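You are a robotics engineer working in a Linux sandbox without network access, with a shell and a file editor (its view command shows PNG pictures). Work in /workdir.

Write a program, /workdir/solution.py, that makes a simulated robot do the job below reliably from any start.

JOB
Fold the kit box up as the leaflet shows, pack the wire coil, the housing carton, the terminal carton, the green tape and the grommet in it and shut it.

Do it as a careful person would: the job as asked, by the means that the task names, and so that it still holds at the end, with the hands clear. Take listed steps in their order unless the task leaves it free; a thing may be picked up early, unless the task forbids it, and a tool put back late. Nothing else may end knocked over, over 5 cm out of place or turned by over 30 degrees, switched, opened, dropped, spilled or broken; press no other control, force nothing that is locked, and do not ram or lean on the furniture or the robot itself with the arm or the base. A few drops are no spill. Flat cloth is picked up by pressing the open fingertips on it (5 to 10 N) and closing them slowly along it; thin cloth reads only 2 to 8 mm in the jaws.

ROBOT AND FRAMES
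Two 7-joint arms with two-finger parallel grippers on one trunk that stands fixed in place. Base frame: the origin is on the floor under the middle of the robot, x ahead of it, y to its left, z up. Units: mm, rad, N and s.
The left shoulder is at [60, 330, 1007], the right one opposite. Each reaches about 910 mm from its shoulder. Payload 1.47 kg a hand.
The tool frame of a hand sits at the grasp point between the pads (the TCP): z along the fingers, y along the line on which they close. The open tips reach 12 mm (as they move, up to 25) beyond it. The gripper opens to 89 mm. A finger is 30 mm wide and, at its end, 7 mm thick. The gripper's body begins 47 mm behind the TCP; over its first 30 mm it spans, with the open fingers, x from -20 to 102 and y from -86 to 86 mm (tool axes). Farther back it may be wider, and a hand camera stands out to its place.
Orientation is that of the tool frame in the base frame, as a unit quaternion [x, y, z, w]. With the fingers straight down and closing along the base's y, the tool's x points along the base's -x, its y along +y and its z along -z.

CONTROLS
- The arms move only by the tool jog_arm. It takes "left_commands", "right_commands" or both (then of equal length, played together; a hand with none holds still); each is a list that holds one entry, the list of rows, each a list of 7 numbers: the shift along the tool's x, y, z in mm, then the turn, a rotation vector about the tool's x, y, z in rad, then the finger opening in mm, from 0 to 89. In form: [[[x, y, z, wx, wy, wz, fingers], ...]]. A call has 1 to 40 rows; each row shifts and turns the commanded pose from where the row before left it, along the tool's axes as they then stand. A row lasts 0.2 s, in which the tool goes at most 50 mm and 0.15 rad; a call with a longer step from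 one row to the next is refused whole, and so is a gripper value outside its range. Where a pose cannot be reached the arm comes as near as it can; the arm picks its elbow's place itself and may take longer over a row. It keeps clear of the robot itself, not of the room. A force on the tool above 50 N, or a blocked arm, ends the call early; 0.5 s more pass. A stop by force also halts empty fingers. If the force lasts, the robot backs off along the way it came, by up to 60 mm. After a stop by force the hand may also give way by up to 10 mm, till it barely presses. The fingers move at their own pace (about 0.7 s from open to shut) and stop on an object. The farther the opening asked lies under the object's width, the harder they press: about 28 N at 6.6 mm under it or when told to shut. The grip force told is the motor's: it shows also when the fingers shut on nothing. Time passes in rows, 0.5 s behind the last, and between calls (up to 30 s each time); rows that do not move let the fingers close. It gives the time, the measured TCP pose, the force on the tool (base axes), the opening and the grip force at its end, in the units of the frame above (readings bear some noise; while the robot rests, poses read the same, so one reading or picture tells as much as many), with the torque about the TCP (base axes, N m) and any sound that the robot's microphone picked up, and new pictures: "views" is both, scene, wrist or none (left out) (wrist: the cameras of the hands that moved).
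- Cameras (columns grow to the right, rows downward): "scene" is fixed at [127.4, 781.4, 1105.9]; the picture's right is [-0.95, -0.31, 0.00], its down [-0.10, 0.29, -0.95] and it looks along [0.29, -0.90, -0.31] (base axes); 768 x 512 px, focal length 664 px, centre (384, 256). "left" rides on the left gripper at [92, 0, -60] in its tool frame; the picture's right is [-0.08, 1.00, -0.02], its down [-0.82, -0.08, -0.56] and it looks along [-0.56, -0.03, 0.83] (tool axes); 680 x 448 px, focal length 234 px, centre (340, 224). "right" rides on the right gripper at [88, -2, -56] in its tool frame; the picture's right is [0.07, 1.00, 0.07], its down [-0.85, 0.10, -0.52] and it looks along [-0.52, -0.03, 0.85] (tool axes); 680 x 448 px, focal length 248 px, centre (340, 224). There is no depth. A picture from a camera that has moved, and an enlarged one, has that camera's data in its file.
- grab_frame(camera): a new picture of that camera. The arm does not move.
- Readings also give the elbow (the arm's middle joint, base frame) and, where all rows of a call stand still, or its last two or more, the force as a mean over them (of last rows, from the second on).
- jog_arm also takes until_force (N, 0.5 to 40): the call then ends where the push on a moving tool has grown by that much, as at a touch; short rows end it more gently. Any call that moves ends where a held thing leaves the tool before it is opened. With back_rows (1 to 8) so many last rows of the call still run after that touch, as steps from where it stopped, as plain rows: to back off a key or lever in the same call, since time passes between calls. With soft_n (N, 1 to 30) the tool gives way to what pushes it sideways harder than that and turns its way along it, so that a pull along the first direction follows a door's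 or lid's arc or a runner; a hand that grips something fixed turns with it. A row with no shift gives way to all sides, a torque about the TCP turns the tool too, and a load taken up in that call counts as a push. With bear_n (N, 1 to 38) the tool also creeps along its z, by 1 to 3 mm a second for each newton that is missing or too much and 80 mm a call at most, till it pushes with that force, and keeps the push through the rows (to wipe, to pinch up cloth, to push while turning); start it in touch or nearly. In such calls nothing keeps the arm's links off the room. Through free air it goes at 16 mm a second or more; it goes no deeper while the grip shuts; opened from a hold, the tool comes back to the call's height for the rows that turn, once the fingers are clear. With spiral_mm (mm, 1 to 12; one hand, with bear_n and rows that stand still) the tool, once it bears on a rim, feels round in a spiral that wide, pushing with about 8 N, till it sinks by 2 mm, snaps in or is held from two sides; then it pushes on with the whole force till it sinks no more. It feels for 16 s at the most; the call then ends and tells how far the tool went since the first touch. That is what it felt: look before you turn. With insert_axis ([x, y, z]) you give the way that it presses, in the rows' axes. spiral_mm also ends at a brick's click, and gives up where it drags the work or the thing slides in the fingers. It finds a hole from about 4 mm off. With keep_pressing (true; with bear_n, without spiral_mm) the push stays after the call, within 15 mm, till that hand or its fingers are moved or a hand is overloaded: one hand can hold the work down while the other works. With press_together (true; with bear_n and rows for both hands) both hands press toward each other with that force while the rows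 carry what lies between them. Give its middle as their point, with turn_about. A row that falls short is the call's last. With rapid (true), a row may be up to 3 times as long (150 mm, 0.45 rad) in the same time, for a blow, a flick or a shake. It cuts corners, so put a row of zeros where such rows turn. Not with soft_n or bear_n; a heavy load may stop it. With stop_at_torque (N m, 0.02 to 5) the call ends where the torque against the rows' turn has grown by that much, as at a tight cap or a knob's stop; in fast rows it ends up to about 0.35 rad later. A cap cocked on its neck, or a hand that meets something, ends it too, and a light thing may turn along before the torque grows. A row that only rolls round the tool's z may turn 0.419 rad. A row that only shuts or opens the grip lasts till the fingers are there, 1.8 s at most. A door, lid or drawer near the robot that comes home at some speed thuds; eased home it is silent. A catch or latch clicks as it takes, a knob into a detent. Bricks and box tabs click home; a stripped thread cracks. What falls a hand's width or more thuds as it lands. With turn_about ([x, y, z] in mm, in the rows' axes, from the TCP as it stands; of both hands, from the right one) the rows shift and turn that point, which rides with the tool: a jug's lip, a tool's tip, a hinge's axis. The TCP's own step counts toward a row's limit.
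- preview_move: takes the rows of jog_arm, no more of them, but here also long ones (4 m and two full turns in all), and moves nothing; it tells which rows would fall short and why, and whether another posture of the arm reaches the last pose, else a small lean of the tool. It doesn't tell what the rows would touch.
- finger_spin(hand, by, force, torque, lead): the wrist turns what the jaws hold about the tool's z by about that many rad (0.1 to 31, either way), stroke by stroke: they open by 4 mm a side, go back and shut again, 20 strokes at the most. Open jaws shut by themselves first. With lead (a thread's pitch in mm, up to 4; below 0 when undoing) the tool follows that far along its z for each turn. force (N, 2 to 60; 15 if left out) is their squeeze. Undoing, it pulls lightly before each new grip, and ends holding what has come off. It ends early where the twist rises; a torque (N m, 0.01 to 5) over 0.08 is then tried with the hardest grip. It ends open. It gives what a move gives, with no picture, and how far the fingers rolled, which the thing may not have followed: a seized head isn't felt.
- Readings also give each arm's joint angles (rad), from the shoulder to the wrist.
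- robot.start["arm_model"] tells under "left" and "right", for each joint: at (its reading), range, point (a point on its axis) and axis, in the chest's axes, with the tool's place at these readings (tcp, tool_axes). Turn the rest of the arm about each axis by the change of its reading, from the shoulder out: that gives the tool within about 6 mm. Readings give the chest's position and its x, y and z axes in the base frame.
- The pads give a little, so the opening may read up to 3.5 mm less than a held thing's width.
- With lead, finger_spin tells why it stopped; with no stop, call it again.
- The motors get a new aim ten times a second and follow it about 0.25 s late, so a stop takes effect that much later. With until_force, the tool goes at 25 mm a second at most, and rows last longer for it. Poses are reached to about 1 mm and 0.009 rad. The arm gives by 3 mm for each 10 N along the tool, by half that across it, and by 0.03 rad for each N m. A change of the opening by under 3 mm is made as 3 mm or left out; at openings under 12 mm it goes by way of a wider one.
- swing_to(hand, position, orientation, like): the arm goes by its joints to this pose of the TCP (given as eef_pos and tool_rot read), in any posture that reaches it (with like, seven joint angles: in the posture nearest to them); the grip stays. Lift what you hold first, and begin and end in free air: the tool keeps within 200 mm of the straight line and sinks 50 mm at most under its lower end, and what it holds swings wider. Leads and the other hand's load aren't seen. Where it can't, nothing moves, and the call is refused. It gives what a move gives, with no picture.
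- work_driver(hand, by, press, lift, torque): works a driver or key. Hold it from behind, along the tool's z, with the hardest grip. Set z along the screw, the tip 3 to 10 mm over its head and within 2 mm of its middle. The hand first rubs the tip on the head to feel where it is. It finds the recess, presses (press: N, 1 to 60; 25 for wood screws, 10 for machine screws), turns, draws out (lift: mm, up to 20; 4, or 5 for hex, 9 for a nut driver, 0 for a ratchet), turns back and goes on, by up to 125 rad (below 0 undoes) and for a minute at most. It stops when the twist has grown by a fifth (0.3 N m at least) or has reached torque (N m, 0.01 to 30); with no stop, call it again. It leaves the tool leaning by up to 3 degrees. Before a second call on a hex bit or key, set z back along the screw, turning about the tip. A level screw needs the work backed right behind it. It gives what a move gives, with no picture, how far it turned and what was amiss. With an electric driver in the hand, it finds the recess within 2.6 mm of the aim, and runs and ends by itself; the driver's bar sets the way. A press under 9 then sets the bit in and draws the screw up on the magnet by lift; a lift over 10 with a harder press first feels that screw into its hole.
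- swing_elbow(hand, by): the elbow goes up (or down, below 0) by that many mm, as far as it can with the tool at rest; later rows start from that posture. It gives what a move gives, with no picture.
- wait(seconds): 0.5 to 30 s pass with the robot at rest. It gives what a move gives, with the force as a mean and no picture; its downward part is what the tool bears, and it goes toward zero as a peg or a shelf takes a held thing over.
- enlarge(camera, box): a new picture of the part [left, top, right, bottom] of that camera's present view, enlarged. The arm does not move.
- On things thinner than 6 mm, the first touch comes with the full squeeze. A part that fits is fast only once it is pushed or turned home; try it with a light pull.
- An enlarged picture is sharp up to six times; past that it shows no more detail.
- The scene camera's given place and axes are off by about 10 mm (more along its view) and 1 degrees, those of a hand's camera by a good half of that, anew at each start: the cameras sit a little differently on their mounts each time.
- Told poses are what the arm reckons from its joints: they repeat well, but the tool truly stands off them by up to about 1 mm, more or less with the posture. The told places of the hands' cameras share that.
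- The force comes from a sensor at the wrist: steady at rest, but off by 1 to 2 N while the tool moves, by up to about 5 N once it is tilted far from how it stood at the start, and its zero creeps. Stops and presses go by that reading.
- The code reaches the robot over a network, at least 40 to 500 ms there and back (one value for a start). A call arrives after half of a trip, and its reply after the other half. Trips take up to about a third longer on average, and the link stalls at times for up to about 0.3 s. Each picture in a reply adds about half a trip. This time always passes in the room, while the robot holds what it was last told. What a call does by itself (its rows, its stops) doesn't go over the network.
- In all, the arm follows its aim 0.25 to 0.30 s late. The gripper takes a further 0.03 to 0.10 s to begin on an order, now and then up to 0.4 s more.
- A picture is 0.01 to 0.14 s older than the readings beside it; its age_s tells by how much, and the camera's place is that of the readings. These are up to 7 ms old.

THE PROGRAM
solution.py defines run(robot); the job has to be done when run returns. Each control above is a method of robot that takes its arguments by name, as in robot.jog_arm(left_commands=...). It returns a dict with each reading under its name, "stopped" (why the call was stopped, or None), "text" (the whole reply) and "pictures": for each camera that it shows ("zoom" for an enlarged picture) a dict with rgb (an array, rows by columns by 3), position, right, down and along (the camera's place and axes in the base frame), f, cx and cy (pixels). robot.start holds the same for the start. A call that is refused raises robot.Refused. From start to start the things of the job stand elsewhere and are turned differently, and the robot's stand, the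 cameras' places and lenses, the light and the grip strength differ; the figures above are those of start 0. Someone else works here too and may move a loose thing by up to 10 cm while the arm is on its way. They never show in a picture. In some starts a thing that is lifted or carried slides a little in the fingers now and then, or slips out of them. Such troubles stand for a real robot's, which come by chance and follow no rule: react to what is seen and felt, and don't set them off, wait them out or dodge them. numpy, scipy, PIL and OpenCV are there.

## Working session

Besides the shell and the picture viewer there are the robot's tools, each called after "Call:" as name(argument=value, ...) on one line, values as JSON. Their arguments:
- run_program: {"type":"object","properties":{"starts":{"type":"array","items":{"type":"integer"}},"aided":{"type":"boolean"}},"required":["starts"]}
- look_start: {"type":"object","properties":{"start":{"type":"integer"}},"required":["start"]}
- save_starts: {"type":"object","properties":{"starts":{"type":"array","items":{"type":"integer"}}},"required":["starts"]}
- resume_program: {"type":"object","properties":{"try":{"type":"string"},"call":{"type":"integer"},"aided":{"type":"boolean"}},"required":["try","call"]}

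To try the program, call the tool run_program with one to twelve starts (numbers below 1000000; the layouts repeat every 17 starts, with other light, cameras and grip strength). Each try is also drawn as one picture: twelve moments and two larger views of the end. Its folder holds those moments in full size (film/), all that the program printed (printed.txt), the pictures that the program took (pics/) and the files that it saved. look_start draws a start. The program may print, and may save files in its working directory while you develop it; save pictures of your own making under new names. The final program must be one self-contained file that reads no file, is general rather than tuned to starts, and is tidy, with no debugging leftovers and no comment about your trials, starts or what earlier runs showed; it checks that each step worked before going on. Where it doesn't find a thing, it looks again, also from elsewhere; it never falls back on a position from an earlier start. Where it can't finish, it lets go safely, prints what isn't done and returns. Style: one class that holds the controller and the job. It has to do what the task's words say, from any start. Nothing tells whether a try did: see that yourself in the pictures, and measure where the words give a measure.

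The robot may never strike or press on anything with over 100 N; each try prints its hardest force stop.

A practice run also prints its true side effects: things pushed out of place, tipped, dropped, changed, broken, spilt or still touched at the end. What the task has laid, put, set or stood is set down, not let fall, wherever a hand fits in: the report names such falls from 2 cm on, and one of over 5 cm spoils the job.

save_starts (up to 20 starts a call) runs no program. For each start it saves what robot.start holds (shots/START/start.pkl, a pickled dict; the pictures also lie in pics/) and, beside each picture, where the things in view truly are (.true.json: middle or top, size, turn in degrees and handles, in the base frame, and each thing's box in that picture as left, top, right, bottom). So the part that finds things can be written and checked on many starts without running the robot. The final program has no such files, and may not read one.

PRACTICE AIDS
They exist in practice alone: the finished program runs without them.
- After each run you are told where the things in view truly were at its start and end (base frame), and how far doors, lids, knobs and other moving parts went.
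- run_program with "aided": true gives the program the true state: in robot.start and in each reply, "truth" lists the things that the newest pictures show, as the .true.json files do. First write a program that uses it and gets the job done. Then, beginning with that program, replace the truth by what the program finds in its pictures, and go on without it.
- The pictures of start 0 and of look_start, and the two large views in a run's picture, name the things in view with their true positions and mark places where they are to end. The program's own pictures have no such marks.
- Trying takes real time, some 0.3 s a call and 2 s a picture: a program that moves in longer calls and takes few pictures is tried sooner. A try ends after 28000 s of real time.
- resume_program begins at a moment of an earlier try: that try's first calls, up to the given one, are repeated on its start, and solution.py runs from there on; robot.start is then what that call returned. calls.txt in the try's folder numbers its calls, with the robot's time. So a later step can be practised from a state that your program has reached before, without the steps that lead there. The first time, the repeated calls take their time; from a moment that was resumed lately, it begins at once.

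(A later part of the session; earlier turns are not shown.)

```bash
cd /workdir && ls && cat lib.py && cat prim.py
```

```text
__pycache__
dump.py
exp
lib.py
mk.sh
mont.py
pics
prim.py
rect.py
runs
shots
solution.py
start0
v
import numpy as np, cv2, pickle
from scipy.spatial.transform import Rotation as Rot
np.set_printoptions(precision=1, suppress=True, linewidth=200)
ARM={'left': {'at': [0.63827, -0.14661, 0.06824, 1.85982, 0.00873, 1.4296, -2.43735], 'range': [[-3.05433, 3.05433], [-2.02458, 2.05949], [-3.05433, 3.05433], [-0.05236, 3.15905], [-3.05433, 3.05433], [-1.65806, 3.10669], [-3.05433, 3.05433]], 'point': [[60.0, 330.0, 0.0], [60.0, 330.0, 0.0], [25.6, 355.5, 289.9], [65.1, 321.8, 297.5], [331.3, 94.5, 325.5], [331.3, 94.5, 325.5], [389.2, 45.4, 228.4]], 'axis': [[0.0, 0.0, -1.0], [0.5959, 0.8031, 0.0], [0.1174, -0.0871, -0.9893], [0.6487, 0.761, 0.01], [-0.7542, 0.641, 0.1423], [0.6478, 0.7618, 0.0014], [0.0002, -0.002, 1.0]], 'slides': [False, False, False, False, False, False, False], 'tcp': [389.1, 45.7, 78.6], 'tool_axes': [[-1.0, 0.0005, 0.0002], [0.0005, 1.0, 0.002], [-0.0002, 0.002, -1.0]]}, 'right': {'at': [-0.97983, -0.63321, -0.11519, 2.56179, -0.07278, 1.21196, 2.09457], 'range': [[-3.05433, 3.05433], [-2.02458, 2.05949], [-3.05433, 3.05433], [-0.05236, 3.15905], [-3.05433, 3.05433], [-1.65806, 3.10669], [-3.05433, 3.05433]], 'point': [[60.0, -330.0, 0.0], [60.0, -330.0, 0.0], [-36.6, -186.0, 236.2], [-18.2, -224.3, 267.1], [150.8, -528.3, 218.7], [150.8, -528.3, 218.7], [188.8, -594.0, 121.6]], 'axis': [[0.0, 0.0, 1.0], [0.8304, 0.5572, 0.0], [-0.3297, 0.4914, 0.8061], [0.8765, 0.4765, 0.068], [0.468, -0.8105, -0.3523], [0.866, 0.5, 0.0], [-0.0006, 0.001, -1.0]], 'slides': [False, False, False, False, False, False, False], 'tcp': [188.7, -593.9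, -28.2], 'tool_axes': [[-1.0, 0.0001, 0.0006], [0.0002, 1.0, 0.001], [-0.0006, 0.001, -1.0]]}}
def unit(v):
    v=np.asarray(v,float); return v/np.linalg.norm(v)
def rot(axis,deg): return Rot.from_rotvec(unit(axis)*np.radians(deg)).as_matrix()
def frame(z,x):
    z=unit(z); x=np.asarray(x,float); x=unit(x-z*(x@z)); return np.column_stack([x,np.cross(z,x),z])
class Arm:
    def __init__(s,m,chest):
        s.at=np.array(m['at']); s.rng=np.array(m['range']); s.pt=np.array(m['point'])+chest; s.ax=np.array([unit(a) for a in m['axis']])
        s.tcp=np.array(m['tcp'])+chest; s.R0=Rot.from_matrix(np.array(m['tool_axes']).T).as_matrix()
    def fk(s,q):
        R=np.eye(3); t=np.zeros(3); P=[];A=[]
        for M,p,a in zip(Rot.from_rotvec(s.ax*(q-s.at)[:,None]).as_matrix(),s.pt,s.ax):
            P.append(R@p+t); A.append(R@a); t=t+R@(p-M@p); R=R@M
        return R@s.tcp+t,R@s.R0,np.array(P),np.array(A)
    def ik(s,q,p,Q,n=12,pull=.3):
        q=np.array(q,float)
        for i in range(n):
            t,R,P,A=s.fk(q)
            e=np.r_[(p-t)/300,Rot.from_matrix(Q@R.T).as_rotvec()]
            J=np.vstack([np.cross(A,t-P).T/300,A.T]); Ji=J.T@np.linalg.inv(J@J.T+1e-3*np.eye(6))
            z=np.zeros(7); z[2]=-pull*q[2]*(i<n-3)
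            d=Ji@e+z-Ji@(J@z); q+=d*min(1,.4/max(1e-9,abs(d).max()))
            q[:6]=np.clip(q[:6],s.rng[:6,0],s.rng[:6,1])
        return q,np.linalg.norm(e)*300
class Bot:
    def __init__(s,robot):
        s.r=robot; s.st={}; s.take(robot.start)
        s.g={h:(89. if s.st[h+'_gripper_width']>87 else 0. if s.st[h+'_grip_force']>5 else max(0,s.st[h+'_gripper_width'])) for h in('left','right')}
        s.n=0; s.T={}; s.cmd={}
        am=robot.start.get('arm_model') or ARM
        s.arm={h:Arm(am[h],np.array([0,0,1007.])) for h in s.g}
        for h in s.g: s.sync(h)
        for t in robot.start.get('truth',[]): s.T[t['name']]=t
    def sync(s,h): s.cmd[h]=(s.pos(h),s.R(h))
    def take(s,r):
        s.st.update({k:v for k,v in r.items()}); return r
    def pos(s,h): return np.array(s.st[h+'_eef_pos'],float)
    def R(s,h): return Rot.from_quat(s.st[h+'_tool_rot']).as_matrix()
    def F(s,h): return np.array(s.st[h+'_ft_force'],float)
    def q(s,h): return np.array(s.st[h+'_joint angles'],float)
    def rows(s,h,poses):
        p,R=s.cmd[h]; out=[]
        for q,Q,g in poses:
            out.append([*(R.T@(q-p)),*Rot.from_matrix(R.T@Q).as_rotvec(),g]); p,R=q,Q
        return [[float(a) for a in r] for r in out]
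    def dense(s,h,wps,step=45,turn=.14):
        (p,R),g=s.cmd[h],s.g[h]; out=[]; jq=s.q(h)
        for w in wps:
            q=p if w[0] is None else np.array(w[0],float); Q=R if len(w)<2 or w[1] is None else w[1]
            if len(w)>2 and w[2] is not None: g=w[2]
            qt=Rot.from_matrix(R.T@Q).as_quat(canonical=True); tw=2*np.arctan2(qt[2],qt[3])
            sw=Rot.from_matrix(R.T@Q@rot([0,0,1],-np.degrees(tw))).as_rotvec()
            def seg(tw):
                n=int(max(1,np.ceil(np.linalg.norm(q-p)/(w[3] if len(w)>3 else step)-1e-6),np.ceil(np.hypot(np.linalg.norm(sw),tw)/turn)))
                return [(p+(q-p)*i/n,R@Rot.from_rotvec(sw*i/n).as_matrix()@rot([0,0,1],np.degrees(tw)*i/n),g) for i in range(1,n+1)]
            sg=seg(tw)
            if len(sg)>2:
                for a in sg[1::2]+sg[-1:]: jq,err=s.arm[h].ik(jq,a[0],a[1],4,0)
                if abs(jq[6])>np.pi:
                    sgn=np.sign(s.arm[h].ax[6]@s.arm[h].R0[:,2]); k=np.sign(jq[6])*2*np.pi
                    sg=seg(tw-sgn*k); jq[6]-=k; print('long way round',h)
            out+=sg; p,R=q,Q
        return out
    def go(s,left=None,right=None,step=45,turn=.14,**kw):
        P={h:s.dense(h,w,step,turn) for h,w in(('left',left),('right',right)) if w}
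        n=max(map(len,P.values()))
        for h in P: P[h]+= [P[h][-1]]*(n-len(P[h]))
        for i in range(0,n,40):
            r=s.take(s.r.jog_arm(**{h+'_commands':[s.rows(h,P[h][i:i+40])] for h in P},**kw))
            note=r['text'].split('time_s')[0].strip()
            for h in P:
                path=[s.cmd[h]]+P[h][i:i+40]
                *s.cmd[h],s.g[h]=path[-1]
                if 'bear_n' in kw or 'soft_n' in kw: s.cmd[h]=(s.pos(h),s.R(h) if 'soft_n' in kw else s.cmd[h][1])
                elif r['stopped']:
                    best=None
                    for a,c in zip(path,path[1:]):
                        d=c[0]-a[0]; t=np.clip((s.pos(h)-a[0])@d/max(d@d,1e-9),0,1); x=a[0]+t*d; e=np.linalg.norm(x-s.pos(h))
                        if best is None or e<best[0]: best=(e,x,a[1]@Rot.from_rotvec(Rot.from_matrix(a[1].T@c[1]).as_rotvec()*t).as_matrix())
                    s.cmd[h]=best[1:]
            if note and 'changed by as much' not in note: print('NOTE',note[:300])
            for h in P:
                if np.linalg.norm(s.pos(h)-s.cmd[h][0])>4+1.2*np.linalg.norm(s.F(h)): print('SHORT',h,s.pos(h)-s.cmd[h][0],[l for l in r['text'].split('\n') if 'short' in l or 'reach' in l]); raise SystemExit
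            if r['stopped']: break
        return r
    def trim(s,h):
        p,R=s.cmd[h]; s.sync(h); s.mv(h,(p,R))
    def mv(s,h,*wps,**kw): return s.go(**{h:list(wps)},**kw)
    def pic(s,cam,name=None,box=None):
        r=s.r.enlarge(camera=cam,box=[int(b) for b in box]) if box is not None else s.r.grab_frame(camera=cam)
        p=r['pictures']['zoom' if box is not None else cam]
        tr=r.get('truth',[]); tr=tr if isinstance(tr,list) else tr['things']
        for t in tr: s.T[t['name']]=t
        s.seen=tr
        if name: pickle.dump(p,open(name+'.pkl','wb')); cv2.imwrite(name+'.png',p['rgb'][:,:,::-1])
        return p
    def angles(s,tag='',cam='scene',name=None,box=None):
        s.pic(cam,name,box)
        print(tag,'t=%.0f'%s.st['time_s'],{t['name'][8:] or 'box':(t['now'] if 'now' in t else (t.get('centre'),t['yaw'],t.get('tilt'))) for t in s.seen if t['name'].startswith('kit') and 'inside' not in t['name'] and t.get('now',1)!=0})
def project(p,X):
    d=np.asarray(X,float)-p['position']; z=d@p['along']
    return np.stack([p['cx']+p['f']*(d@p['right'])/z,p['cy']+p['f']*(d@p['down'])/z],-1)
LOC={'kit box':(0,0),'kit box lid':(0,239.5),'kit box back wall':(0,122.5),'kit box lid flap':(0,351.5),'kit box left side':(-117,0),'kit box right side':(117,0),'kit box front wall':(0,-122.5),'kit box inner wall':(0,-179.5),'kit box left front ear':(-117.5,-122.5),'kit box left back ear':(-117.5,121.5),'kit box left lid wing':(-107,243),'kit box right lid wing':(107,243)}
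def truepose(b):
    A=np.array([LOC[k] for k in LOC if k in b.T],float); C=np.array([b.T[k]['centre'][:2] for k in LOC if k in b.T])
    a=A-A.mean(0); c=C-C.mean(0); yaw=np.degrees(np.arctan2((a[:,0]*c[:,1]-a[:,1]*c[:,0]).sum(),(a*c).sum()))
    B=rot([0,0,1],yaw); o=C.mean(0)-B[:2,:2]@A.mean(0)
    return np.array([*o,b.T['kit box']['foot_top_z'][0]]),B
Z=np.array([0,0,1.])
SH={'left side':'LS','right side':'RS','left front ear':'lfe','right front ear':'rfe','left back ear':'lbe','right back ear':'rbe','front wall':'FW','wall top':'top','inner wall':'in','back wall':'BW','lid':'lid','lid flap':'flap','left lid wing':'lw','right lid wing':'rw'}
def tipz(g): return np.interp(g,[0,20,45,60,75,89],[24,25,23.5,21.3,17.5,12.2])
class X(Bot):
    def setup(s):
        s.pose(); s.holder=None
    def take(s,r):
        if 'truth' in r: s.live={t['name']:t for t in r['truth']}
        return Bot.take(s,r)
    def pose(s):
        L=s.live; t=L['kit box']; A=[(0,0)]; C=[t['centre'][:2]]
        for k,f,a in [('left side','pivot',(-91.6,0)),('right side','pivot',(91.6,0)),('back wall','pivot',(0,96.6)),('front wall','pivot',(0,-96.6))]:
            if 'kit box '+k in L: A.append(a); C.append(L['kit box '+k][f][:2])
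        for k in ('lid','lid flap','inner wall'):
            if 'kit box '+k in L:
                c=np.array(L['kit box '+k]['centre'][:2]); d=(c-C[0])@rot(Z,t['yaw'])[:2,1]; A.append((0,d)); C.append(c)
        A=np.array(A,float); C=np.array(C); a=A-A.mean(0); c=C-C.mean(0)
        yaw=np.degrees(np.arctan2((a[:,0]*c[:,1]-a[:,1]*c[:,0]).sum(),(a*c).sum())) if len(A)>1 else t['yaw']
        s.B=rot(Z,yaw); s.O=np.array([*(C.mean(0)-s.B[:2,:2]@A.mean(0)),getattr(s,'zt',t['foot_top_z'][0])])
    def W(s,*p): return s.O+s.B@np.array(p if len(p)==3 else p[0],float)
    def loc(s,h): return s.B.T@(s.pos(h)+s.R(h)[:,2]*tipz(s.st[h+'_gripper_width'])-s.O)
    def f(s,h): return s.B.T@s.F(h)
    def P(s,p,R,g=0,step=None):
        R=s.B@R; w=(s.W(p)-R[:,2]*tipz(g),R,g)
        return w+(step,) if step else w
    def show(s,tag,h=None):
        t=s.live.get('kit box',{}); note=s.st['text'].split('time_s')[0]; snd=[l for l in s.st['text'].split('\n') if 'sound' in l]
        print(tag,'t%.0f'%s.st['time_s'],*((s.loc(h),s.f(h),'g%.1f'%s.st[h+'_gripper_width']) if h else ()),' '.join('%s %.0f'%(SH[k[8:]],v['now']) for k,v in sorted(s.live.items()) if abs(v.get('now',0))>1),'box',(s.B.T@(np.array(t['centre'])-s.O)).round(),t['yaw'],t['tilt'],*snd)
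    def look(s,*cams):
        for c in cams: s.take(s.r.grab_frame(camera=c))
    def travel(s,zsafe=130,**kw):
        a={}
        for h,w in kw.items():
            p=s.cmd[h][0]; z=s.O[2]+zsafe
            a[h]=[(np.array([p[0],p[1],max(p[2],z)]),),(np.array([w[0][0],w[0][1],max(z,w[0][2])]),w[1],w[2]),w]
        return s.go(**a)
    def press(s,h,n=30):
        s.ax=ax=unit(-Z+.42*unit((s.arm[h].pt[0]-s.pos(h))*[1,1,0]))
        s.mv(h,*[(None,)]*7,bear_n=n*.88,keep_pressing=True,insert_axis=[float(a) for a in s.cmd[h][1].T@ax]); s.holder=h; print([l for l in s.st['text'].split('\n') if not l.startswith(('left_','right_','chest','time'))])
    def release(s,h):
        s.sync(h); s.take(s.r.jog_arm(**{h+'_commands':[s.rows(h,s.dense(h,[(s.pos(h)-s.ax*45,)],10))]})); s.show('released',h); s.sync(h)
    def edge_lift(s,h,hinge,out,L,R,top=52,push=14):
        hinge=np.array(hinge,float); out=np.array(out,float)
        at=lambda d,z,st=None:s.P(hinge+out*(d+6.5)+Z*z,R,0,st)
        s.mv(h,at(L+5,5),at(L+5,-6,1.5),until_force=2); zt=s.loc(h)[2]
        d=L-8
        for i in range(4):
            s.mv(h,*([at(L+5,zt-1)] if i==0 else []),at(d,zt-1,3)); f=s.f(h)@out-.6*max(0,s.f(h)[2]); s.show('push',h)
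            if f>push-3.5: break
            d-=min(6,(push-2-f)*1.1+1)
        s.mv(h,*[at(d-L*(1-np.cos(a)),zt+L*np.sin(a)) for a in np.radians(np.arange(4,top+1,4))]); s.show('lifted',h)
        s.mv(h,at(L+10,zt+L*np.sin(np.radians(top))+6,12)); s.show('free')
    def over(s,hinge,out,L,R,a0,a1,r,g=0):
        hinge=np.array(hinge,float); out=np.array(out,float); w=[]
        for a in np.radians(np.linspace(a0,a1,int(abs(a1-a0)/8)+2)):
            c,n=np.cos(a),np.sin(a)
            if a<=np.pi/2: d=L*c+1.4*n+13; z=np.clip(L*n-15,4,r-7)
            else:
                z=max(r*n+1.4-1.4*c-8*n**3,0); d=r*c+1.4*n+6.5+6.5*n**3
                pen=max(1.4-((d-6.5)*n-(z-1.4)*c),1.4-((d-13)*n-(z+8-1.4)*c)); d+=pen*n; z-=pen*c
            w.append(s.P(hinge+out*d+Z*z,R,g))
        return w
    def ear(s,h,su,sv,side,a1,R,r=44,hh=30):
        sa=np.radians(side); up=np.array([su*np.cos(sa),0,np.sin(sa)]); inn=np.array([-su*np.sin(sa),0,np.cos(sa)]); ev=np.array([0,sv,0.])
        H=np.array([su*91.6,sv*93.2,1.4]); w=[]
        for a in np.radians(np.linspace(-15,a1,int((a1+15)/10)+1)):
            d=ev*np.cos(a)+inn*np.sin(a); n=-ev*np.sin(a)+inn*np.cos(a); nt=R.T@n
            half=max(15*abs(nt[0])+6.5*abs(nt[1]),8*abs(nt[0])+13*abs(nt[1]))
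            w.append(s.P(H+up*hh+d*r-n*(half+1.4)-Z*10,R))
        return w
DN=lambda x:frame([0,0,-1],x)
def LEAN(d,deg,x):
    d=unit(d); a=np.radians(deg); return frame(-Z*np.cos(a)-d*np.sin(a),x)
```

```bash
cd /workdir && cat exp/e7.py && cat mk.sh mont.py rect.py dump.py && ls runs shots/6 shots/6/pics
```

```text
def run(robot):
    b=X(robot); b.setup(); K,F='left','right'
    RK=LEAN([0,1,0],40,[0,-1,0]); R=DN([0,1,0])
    b.go(left=[b.P((0,200,250),RK,50)],right=[b.P((-120,-150,250),R,0)])
    for su in (-1,1):
        h,o=F,K
        b.travel(zsafe=90,left=b.P((-su*35,200,90),RK,50))
        b.travel(zsafe=90,right=b.P((su*156,10,8),R))
        b.travel(zsafe=40,left=b.P((-su*35,0,17),RK,50))
        b.press(o); b.show('press',o); b.pose(); print(b.q(h),b.q(o))
        H=(su*91.6,10,0); out=(su,0,0)
        b.edge_lift(h,H,out,51.3,R); b.pose()
        b.mv(h,b.P((su*162,10,4),R),*b.over(H,out,51.3,R,15,130,42)); b.show('over',h)
        b.take(robot.wait(seconds=15)); b.show('held',h)
        b.mv(h,*b.over(H,out,51.3,R,130,60,42),views='wrist'); b.show('free',o); b.release(o); b.pose()
    b.travel(zsafe=90,left=b.P((0,200,90),RK,50))
    b.travel(zsafe=90,right=b.P((-130,-140,90),DN([1,0,0])))
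    b.travel(zsafe=90,left=b.P((0,50,17),RK,50))
    b.press(K,30); b.take(robot.jog_arm(right_commands=[[[0]*7]],views='both')); b.pose(); b.show('ready')
#!/bin/bash
cat /workdir/lib.py "$@" > /workdir/solution.py; python3 -m py_compile /workdir/solution.py
#!/usr/bin/env python3
import sys,cv2,numpy as np,glob,os
# mont.py cols width files...
c=int(sys.argv[1]); w=int(sys.argv[2]); ims=[]
for f in sys.argv[3:]:
    im=cv2.imread(f); im=cv2.resize(im,(w,w*2//3),interpolation=cv2.INTER_AREA)
    if os.environ.get('G'): im=(255*(im/255.)**float(os.environ['G'])).astype(np.uint8)
    cv2.putText(im,os.path.basename(f)[:-4],(4,18),0,.6,(0,255,255),2); ims.append(im)
while len(ims)%c: ims.append(ims[0]*0)
cv2.imwrite('/workdir/v/m.png',np.vstack([np.hstack(ims[i:i+c]) for i in range(0,len(ims),c)]))
from lib import *
def rectify(p,O,ex,ey,xs,ys,s):
    X,Y=np.meshgrid(np.arange(xs[0],xs[1],1/s),np.arange(ys[0],ys[1],1/s))
    px=project(p,O+X[...,None]*ex+Y[...,None]*ey).astype(np.float32)
    return cv2.remap(p['rgb'][:,:,::-1],px[...,0]-.5,px[...,1]-.5,cv2.INTER_CUBIC)
def grid(im,xs,ys,s,d=10):
    o=im.copy()
    for x in range(int(np.ceil(xs[0]/d))*d,xs[1],d):
        cv2.line(o,(int((x-xs[0])*s),0),(int((x-xs[0])*s),im.shape[0]),(255,0,0) if x%(5*d) else (0,0,255),1)
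    for y in range(int(np.ceil(ys[0]/d))*d,ys[1],d):
        cv2.line(o,(0,int((y-ys[0])*s)),(im.shape[1],int((y-ys[0])*s)),(255,0,0) if y%(5*d) else (0,0,255),1)
    o=cv2.addWeighted(o,.25,im,.75,0)
    for x in range(int(np.ceil(xs[0]/d/5))*d*5,xs[1],d*5): cv2.putText(o,str(x),(int((x-xs[0])*s),14),0,.5,(0,0,255),1)
    for y in range(int(np.ceil(ys[0]/d/5))*d*5,ys[1],d*5): cv2.putText(o,str(y),(0,int((y-ys[0])*s)),0,.5,(0,0,255),1)
    return o
import json,sys,glob
for s in map(int,sys.argv[1:]):
    d={}
    for f in glob.glob(f'shots/{s}/pics/*.true.json'):
        for t in json.load(open(f))['things']:
            t.pop('box',None); d[t['name']]=t
    print('== start',s)
    for k in sorted(d): print({a:b for a,b in d[k].items()})
runs:
002_start5
003_start12
004_start12
005_start7
006_start7
007_start7
008_start7
009_start7
010_start7
011_start7
012_start7
013_start7
014_start7
015_start6
016_start6
017_start6
018_start6

shots/6:
pics
start.pkl

shots/6/pics:
000_left.json
000_left.png
000_left.true.json
000_right.json
000_right.png
000_right.true.json
000_scene.json
000_scene.png
000_scene.true.json
```

View /workdir/shots/6/pics/000_scene.png

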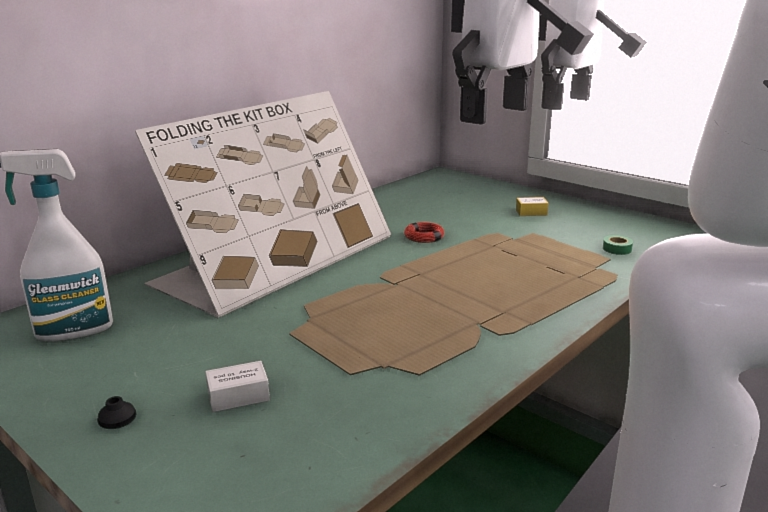

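```bash
cd /workdir && python3 dump.py 6 && ls v | head -50 && ls runs/017_start6 runs/017_start6/film && cat runs/017_start6/calls.txt | tail -50
```

```text
== start 6
{'name': 'green tape', 'centre': [369.0, -362.0, 750.0], 'size': [52.0, 52.0, 18.0], 'yaw': 28.0, 'tilt': 0, 'foot_top_z': [741.0, 759.0]}
{'name': 'grommet', 'centre': [632.0, 497.0, 754.0], 'size': [43.0, 43.0, 25.0], 'yaw': 156.0, 'tilt': 0, 'foot_top_z': [741.0, 766.0]}
{'name': 'housing carton', 'centre': [555.0, 378.0, 756.0], 'size': [69.0, 47.0, 30.0], 'yaw': 58.0, 'tilt': 0, 'foot_top_z': [741.0, 771.0]}
{'name': 'kit box', 'centre': [480.0, -121.0, 743.0], 'size': [183.0, 193.0, 3.0], 'yaw': -10.0, 'tilt': 0, 'foot_top_z': [741.0, 744.0]}
{'name': 'kit box front wall', 'centre': [458.0, -242.0, 743.0], 'moves': 'turns', 'axis': [-0.98, 0.18, 0.0], 'pivot': [462.0, -216.0, 743.0], 'now': -0.0, 'shut_open': [90.0, 0.0]}
{'name': 'kit box inner wall', 'centre': [448.0, -298.0, 743.0], 'handles': [[445.0, -315.0, 743.0]], 'moves': 'turns', 'axis': [-0.98, 0.18, 0.0], 'pivot': [452.0, -273.0, 743.0], 'now': 0.0, 'shut_open': [90.0, 0.0]}
{'name': 'kit box inside', 'top': [480.0, -120.0, 744.0], 'size': [156.0, 156.0], 'yaw': -10.0}
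{'name': 'kit box left back ear', 'centre': [386.0, 19.0, 743.0], 'handles': [[400.0, 39.0, 743.0]], 'moves': 'turns', 'axis': [0.98, -0.18, 0.0], 'pivot': [380.0, -8.0, 743.0], 'now': 0.0, 'shut_open': [90.0, 0.0]}
{'name': 'kit box left front ear', 'centre': [343.0, -221.0, 743.0], 'handles': [[349.0, -245.0, 743.0]], 'moves': 'turns', 'axis': [-0.98, 0.18, 0.0], 'pivot': [347.0, -192.0, 743.0], 'now': -0.0, 'shut_open': [90.0, 0.0]}
{'name': 'kit box left lid wing', 'centre': [418.0, 137.0, 743.0], 'handles': [[405.0, 151.0, 743.0]], 'moves': 'turns', 'axis': [0.18, 0.98, 0.0], 'pivot': [437.0, 130.0, 743.0], 'now': 0.0, 'shut_open': [90.0, 0.0]}
{'name': 'kit box left side', 'centre': [364.0, -100.0, 743.0], 'moves': 'turns', 'axis': [0.18, 0.98, 0.0], 'pivot': [390.0, -105.0, 743.0], 'now': 0.0, 'shut_open': [90.0, 0.0]}
{'name': 'kit box right front ear', 'centre': [573.0, -263.0, 743.0], 'handles': [[565.0, -284.0, 743.0]], 'moves': 'turns', 'axis': [-0.98, 0.18, 0.0], 'pivot': [579.0, -234.0, 743.0], 'now': -0.0, 'shut_open': [90.0, 0.0]}
{'name': 'kit box right side', 'centre': [595.0, -142.0, 743.0], 'moves': 'turns', 'axis': [-0.18, -0.98, 0.0], 'pivot': [570.0, -138.0, 743.0], 'now': 0.0, 'shut_open': [90.0, 0.0]}
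{'name': 'kit box wall top', 'centre': [453.0, -270.0, 743.0], 'moves': 'turns', 'axis': [-0.98, 0.18, 0.0], 'pivot': [453.0, -266.0, 743.0], 'now': -0.0, 'shut_open': [90.0, 0.0]}
{'name': 'terminal carton', 'centre': [589.0, -448.0, 755.0], 'size': [59.0, 40.0, 28.0], 'yaw': 42.0, 'tilt': 0, 'foot_top_z': [741.0, 769.0]}
{'name': 'wire coil', 'centre': [689.0, -198.0, 750.0], 'corners': [[652.0, -208.0, 757.0], [702.0, -232.0, 757.0], [722.0, -182.0, 757.0], [681.0, -161.0, 757.0]], 'top_z': 759.0}
a.png
all_left.png
all_right.png
all_scene.png
b.png
m.png
runs/017_start6:
calls.txt
film
film.png
pics
printed.txt
solution.py

runs/017_start6/film:
00_0s.png
01_5s.png
02_17s.png
03_26s.png
04_41s.png
05_48s.png
06_61s.png
07_67s.png
08_83s.png
09_89s.png
10_97s.png
11_97s.png
1 3.2 s jog_arm
2 5.0 s jog_arm
3 7.5 s jog_arm
4 9.6 s jog_arm
5 11.6 s jog_arm
6 13.2 s jog_arm
7 15.1 s jog_arm
8 16.1 s jog_arm
9 17.1 s jog_arm
10 20.3 s jog_arm
11 21.7 s jog_arm
12 25.7 s jog_arm
13 41.3 s wait
14 43.9 s jog_arm
15 45.5 s jog_arm
16 47.7 s jog_arm
17 50.5 s jog_arm
18 52.6 s jog_arm
19 54.6 s jog_arm
20 56.3 s jog_arm
21 58.1 s jog_arm
22 61.4 s jog_arm
23 62.8 s jog_arm
24 66.9 s jog_arm
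25 82.5 s wait
26 85.1 s jog_arm
27 86.6 s jog_arm
28 88.8 s jog_arm
29 92.2 s jog_arm
30 94.2 s jog_arm
31 96.2 s jog_arm
32 97.0 s jog_arm
```

```bash
cd /workdir && ls runs/002_start5 runs/002_start5/pics runs/003_start12 runs/004_start12
```

```text
runs/002_start5:
calls.txt
film
film.png
pics
printed.txt
solution.py
z0.png
z1.png
z10.png
z2.png
z3.png
z4.png
z5.png
z6.png
z7.png
z8.png
z9.png

runs/002_start5/pics:
000_left.json
000_left.png
000_right.json
000_right.png
000_scene.json
000_scene.png
001_zoom.json
001_zoom.png
002_zoom.json
002_zoom.png
003_zoom.json
003_zoom.png
004_zoom.json
004_zoom.png
005_zoom.json
005_zoom.png
006_zoom.json
006_zoom.png
007_zoom.json
007_zoom.png
008_zoom.json
008_zoom.png
009_zoom.json
009_zoom.png
010_zoom.json
010_zoom.png
011_zoom.json
011_zoom.png

runs/003_start12:
G0.pkl
G0.png
G0_pose.pkl
G1.pkl
G1.png
G1_pose.pkl
G2.pkl
G2.png
G2_pose.pkl
G3.pkl
G3.png
G3_pose.pkl
H0.pkl
H0.png
H1.pkl
H1.png
H2.pkl
H2.png
H3.pkl
H3.png
L0.pkl
L0.png
L1.pkl
L1.png
L2.pkl
L2.png
L3.pkl
L3.png
L4.pkl
L4.png
R0.pkl
R0.png
R1.pkl
R1.png
R2.pkl
R2.png
R3.pkl
R3.png
R4.pkl
R4.png
S0.pkl
S0.png
S1.pkl
S1.png
S2.pkl
S2.png
S3.pkl
S3.png
calls.txt
film
film.png
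pics
printed.txt
solution.py

runs/004_start12:
G0.pkl
G0.png
G0_pose.pkl
G1.pkl
G1.png
G1_pose.pkl
G2.pkl
G2.png
G2_pose.pkl
G3.pkl
G3.png
G3_pose.pkl
H0.pkl
H0.png
H1.pkl
H1.png
H2.pkl
H2.png
H3.pkl
H3.png
calls.txt
film
film.png
pics
printed.txt
solution.py
```

View /workdir/runs/017_start6/film.png

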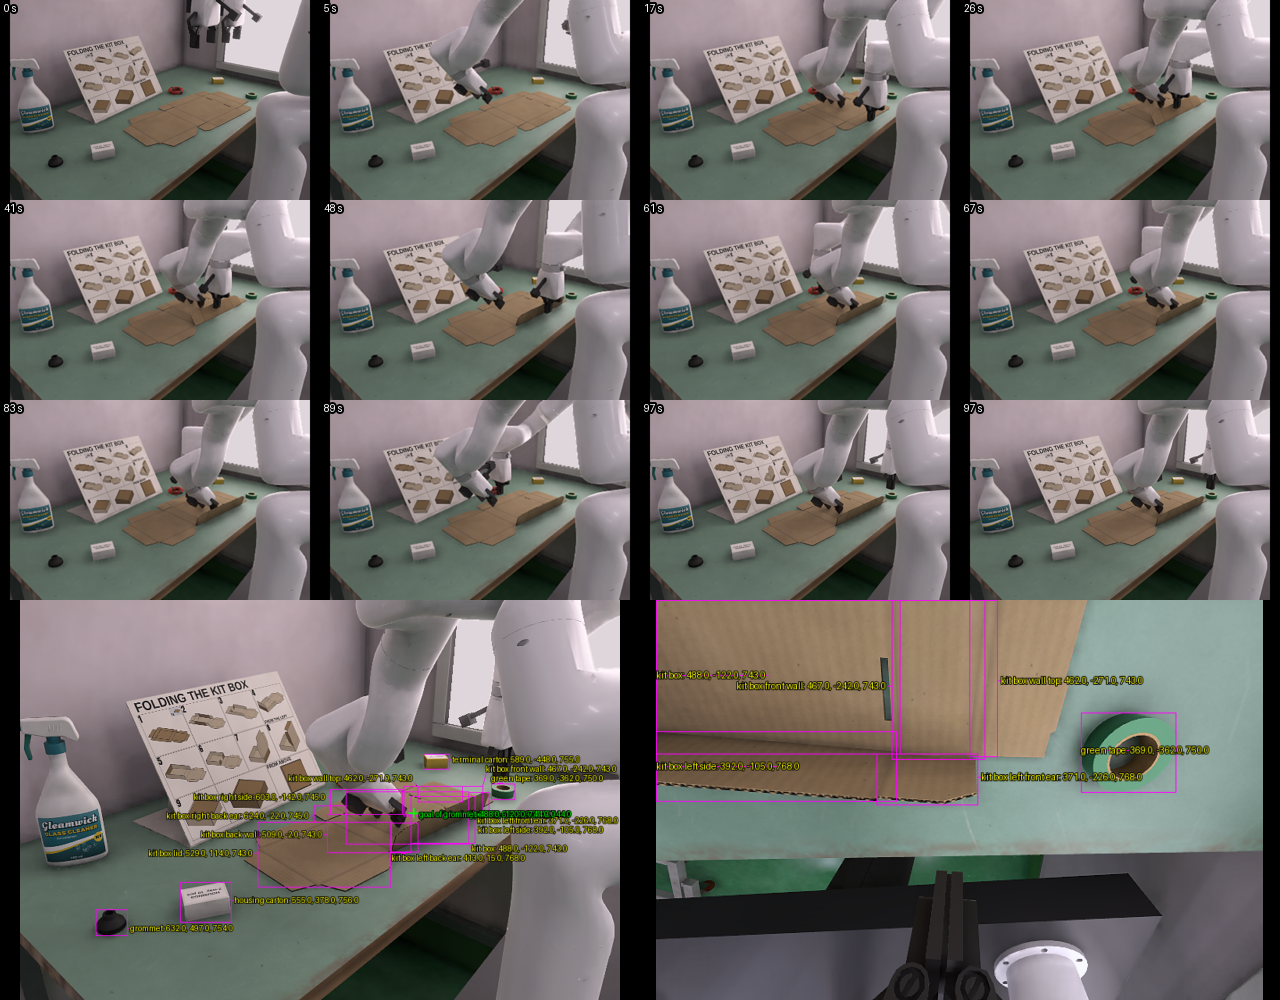

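```bash
cd /workdir && python3 mont.py 4 400 runs/002_start5/z{0,1,2,3,4,5,6,7,8,9,10,11}.png
```

```text
[ WARN:0@0.097] global loadsave.cpp:275 findDecoder imread_('runs/002_start5/z11.png'): can't open/read file: check file path/integrity
Traceback (most recent call last):
  File "/workdir/mont.py", line 6, in <module>
    im=cv2.imread(f); im=cv2.resize(im,(w,w*2//3),interpolation=cv2.INTER_AREA)
                         ~~~~~~~~~~^^^^^^^^^^^^^^^^^^^^^^^^^^^^^^^^^^^^^^^^^^^^
cv2.error: OpenCV(4.12.0) /io/opencv/modules/imgproc/src/resize.cpp:4208: error: (-215:Assertion failed) !ssize.empty() in function 'resize'
```

View /workdir/v/m.png

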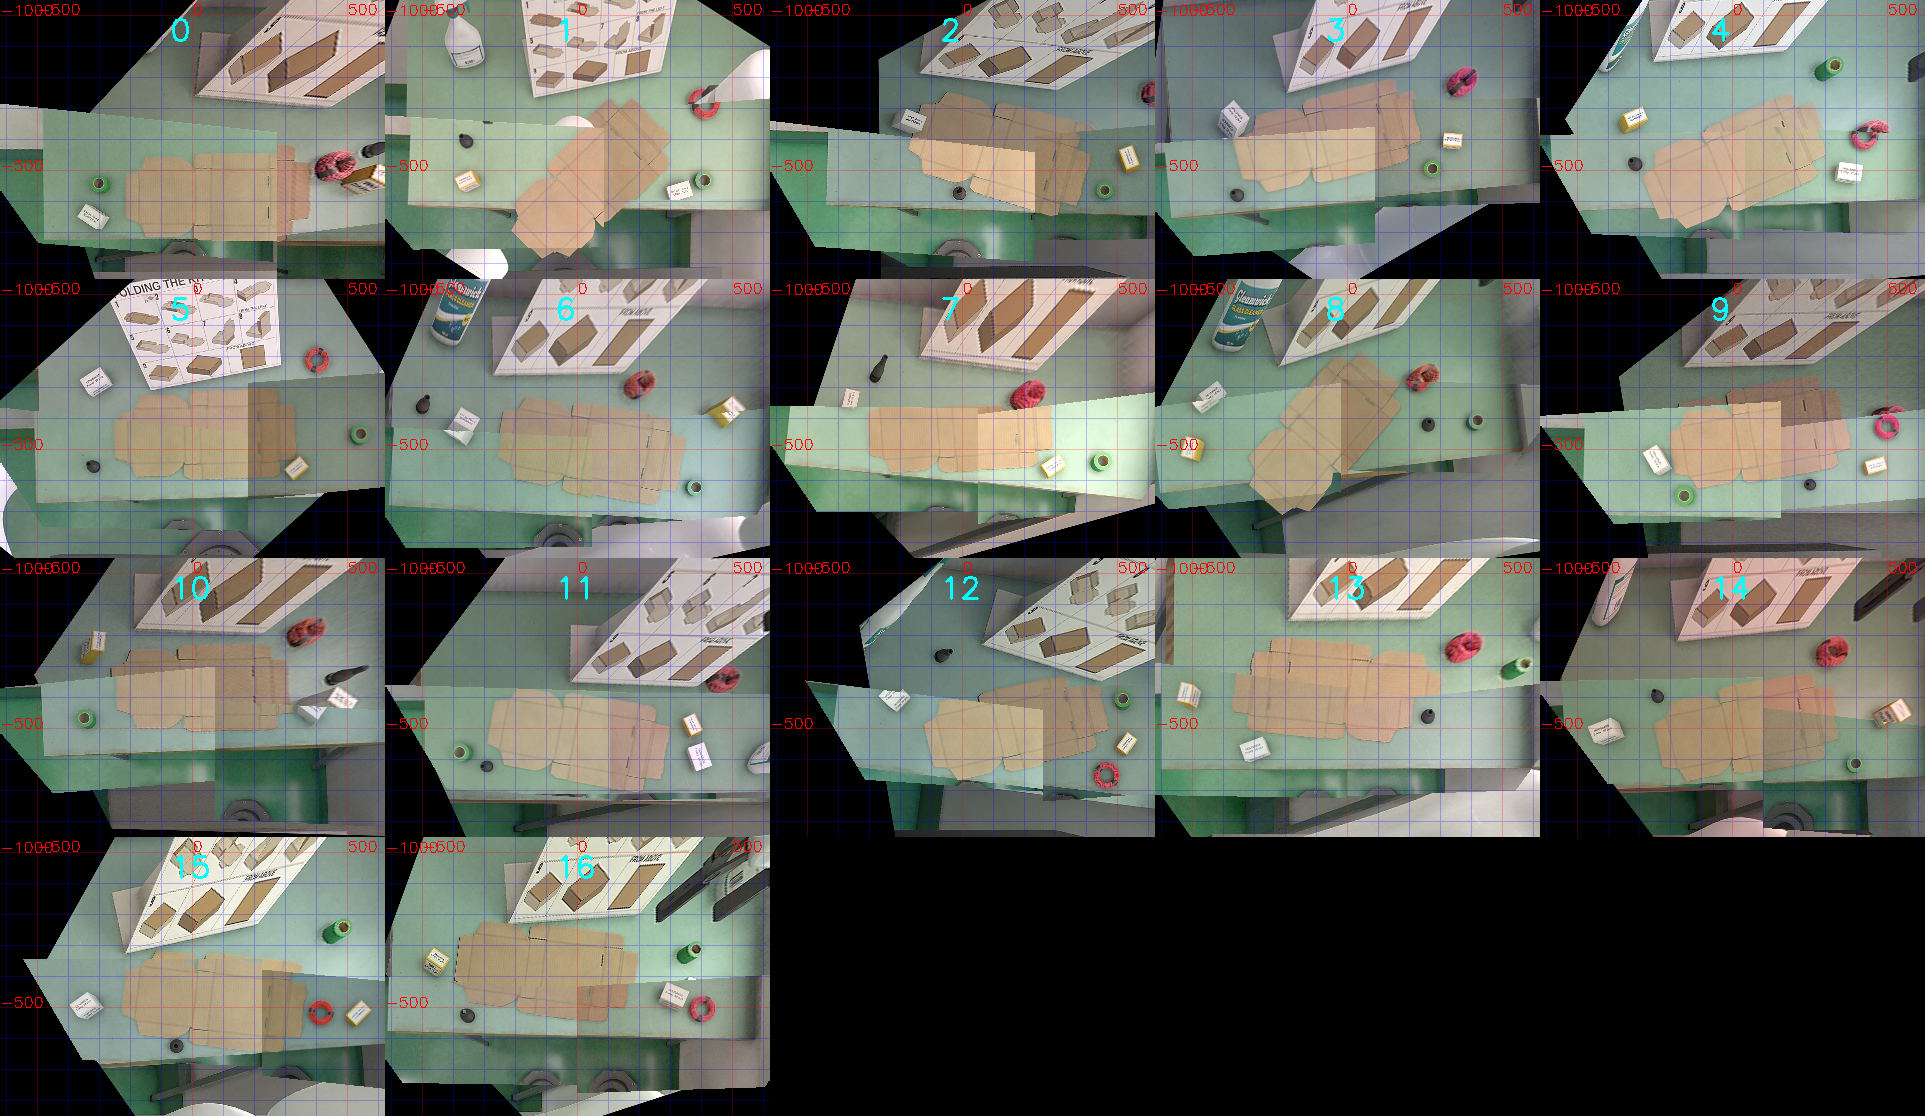

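```bash
cd /workdir && cp v/m.png v/layouts.png && python3 mont.py 4 400 runs/002_start5/z{0,1,2,3,4,5,6,7,8,9,10}.png
```

```text
(no output)
```

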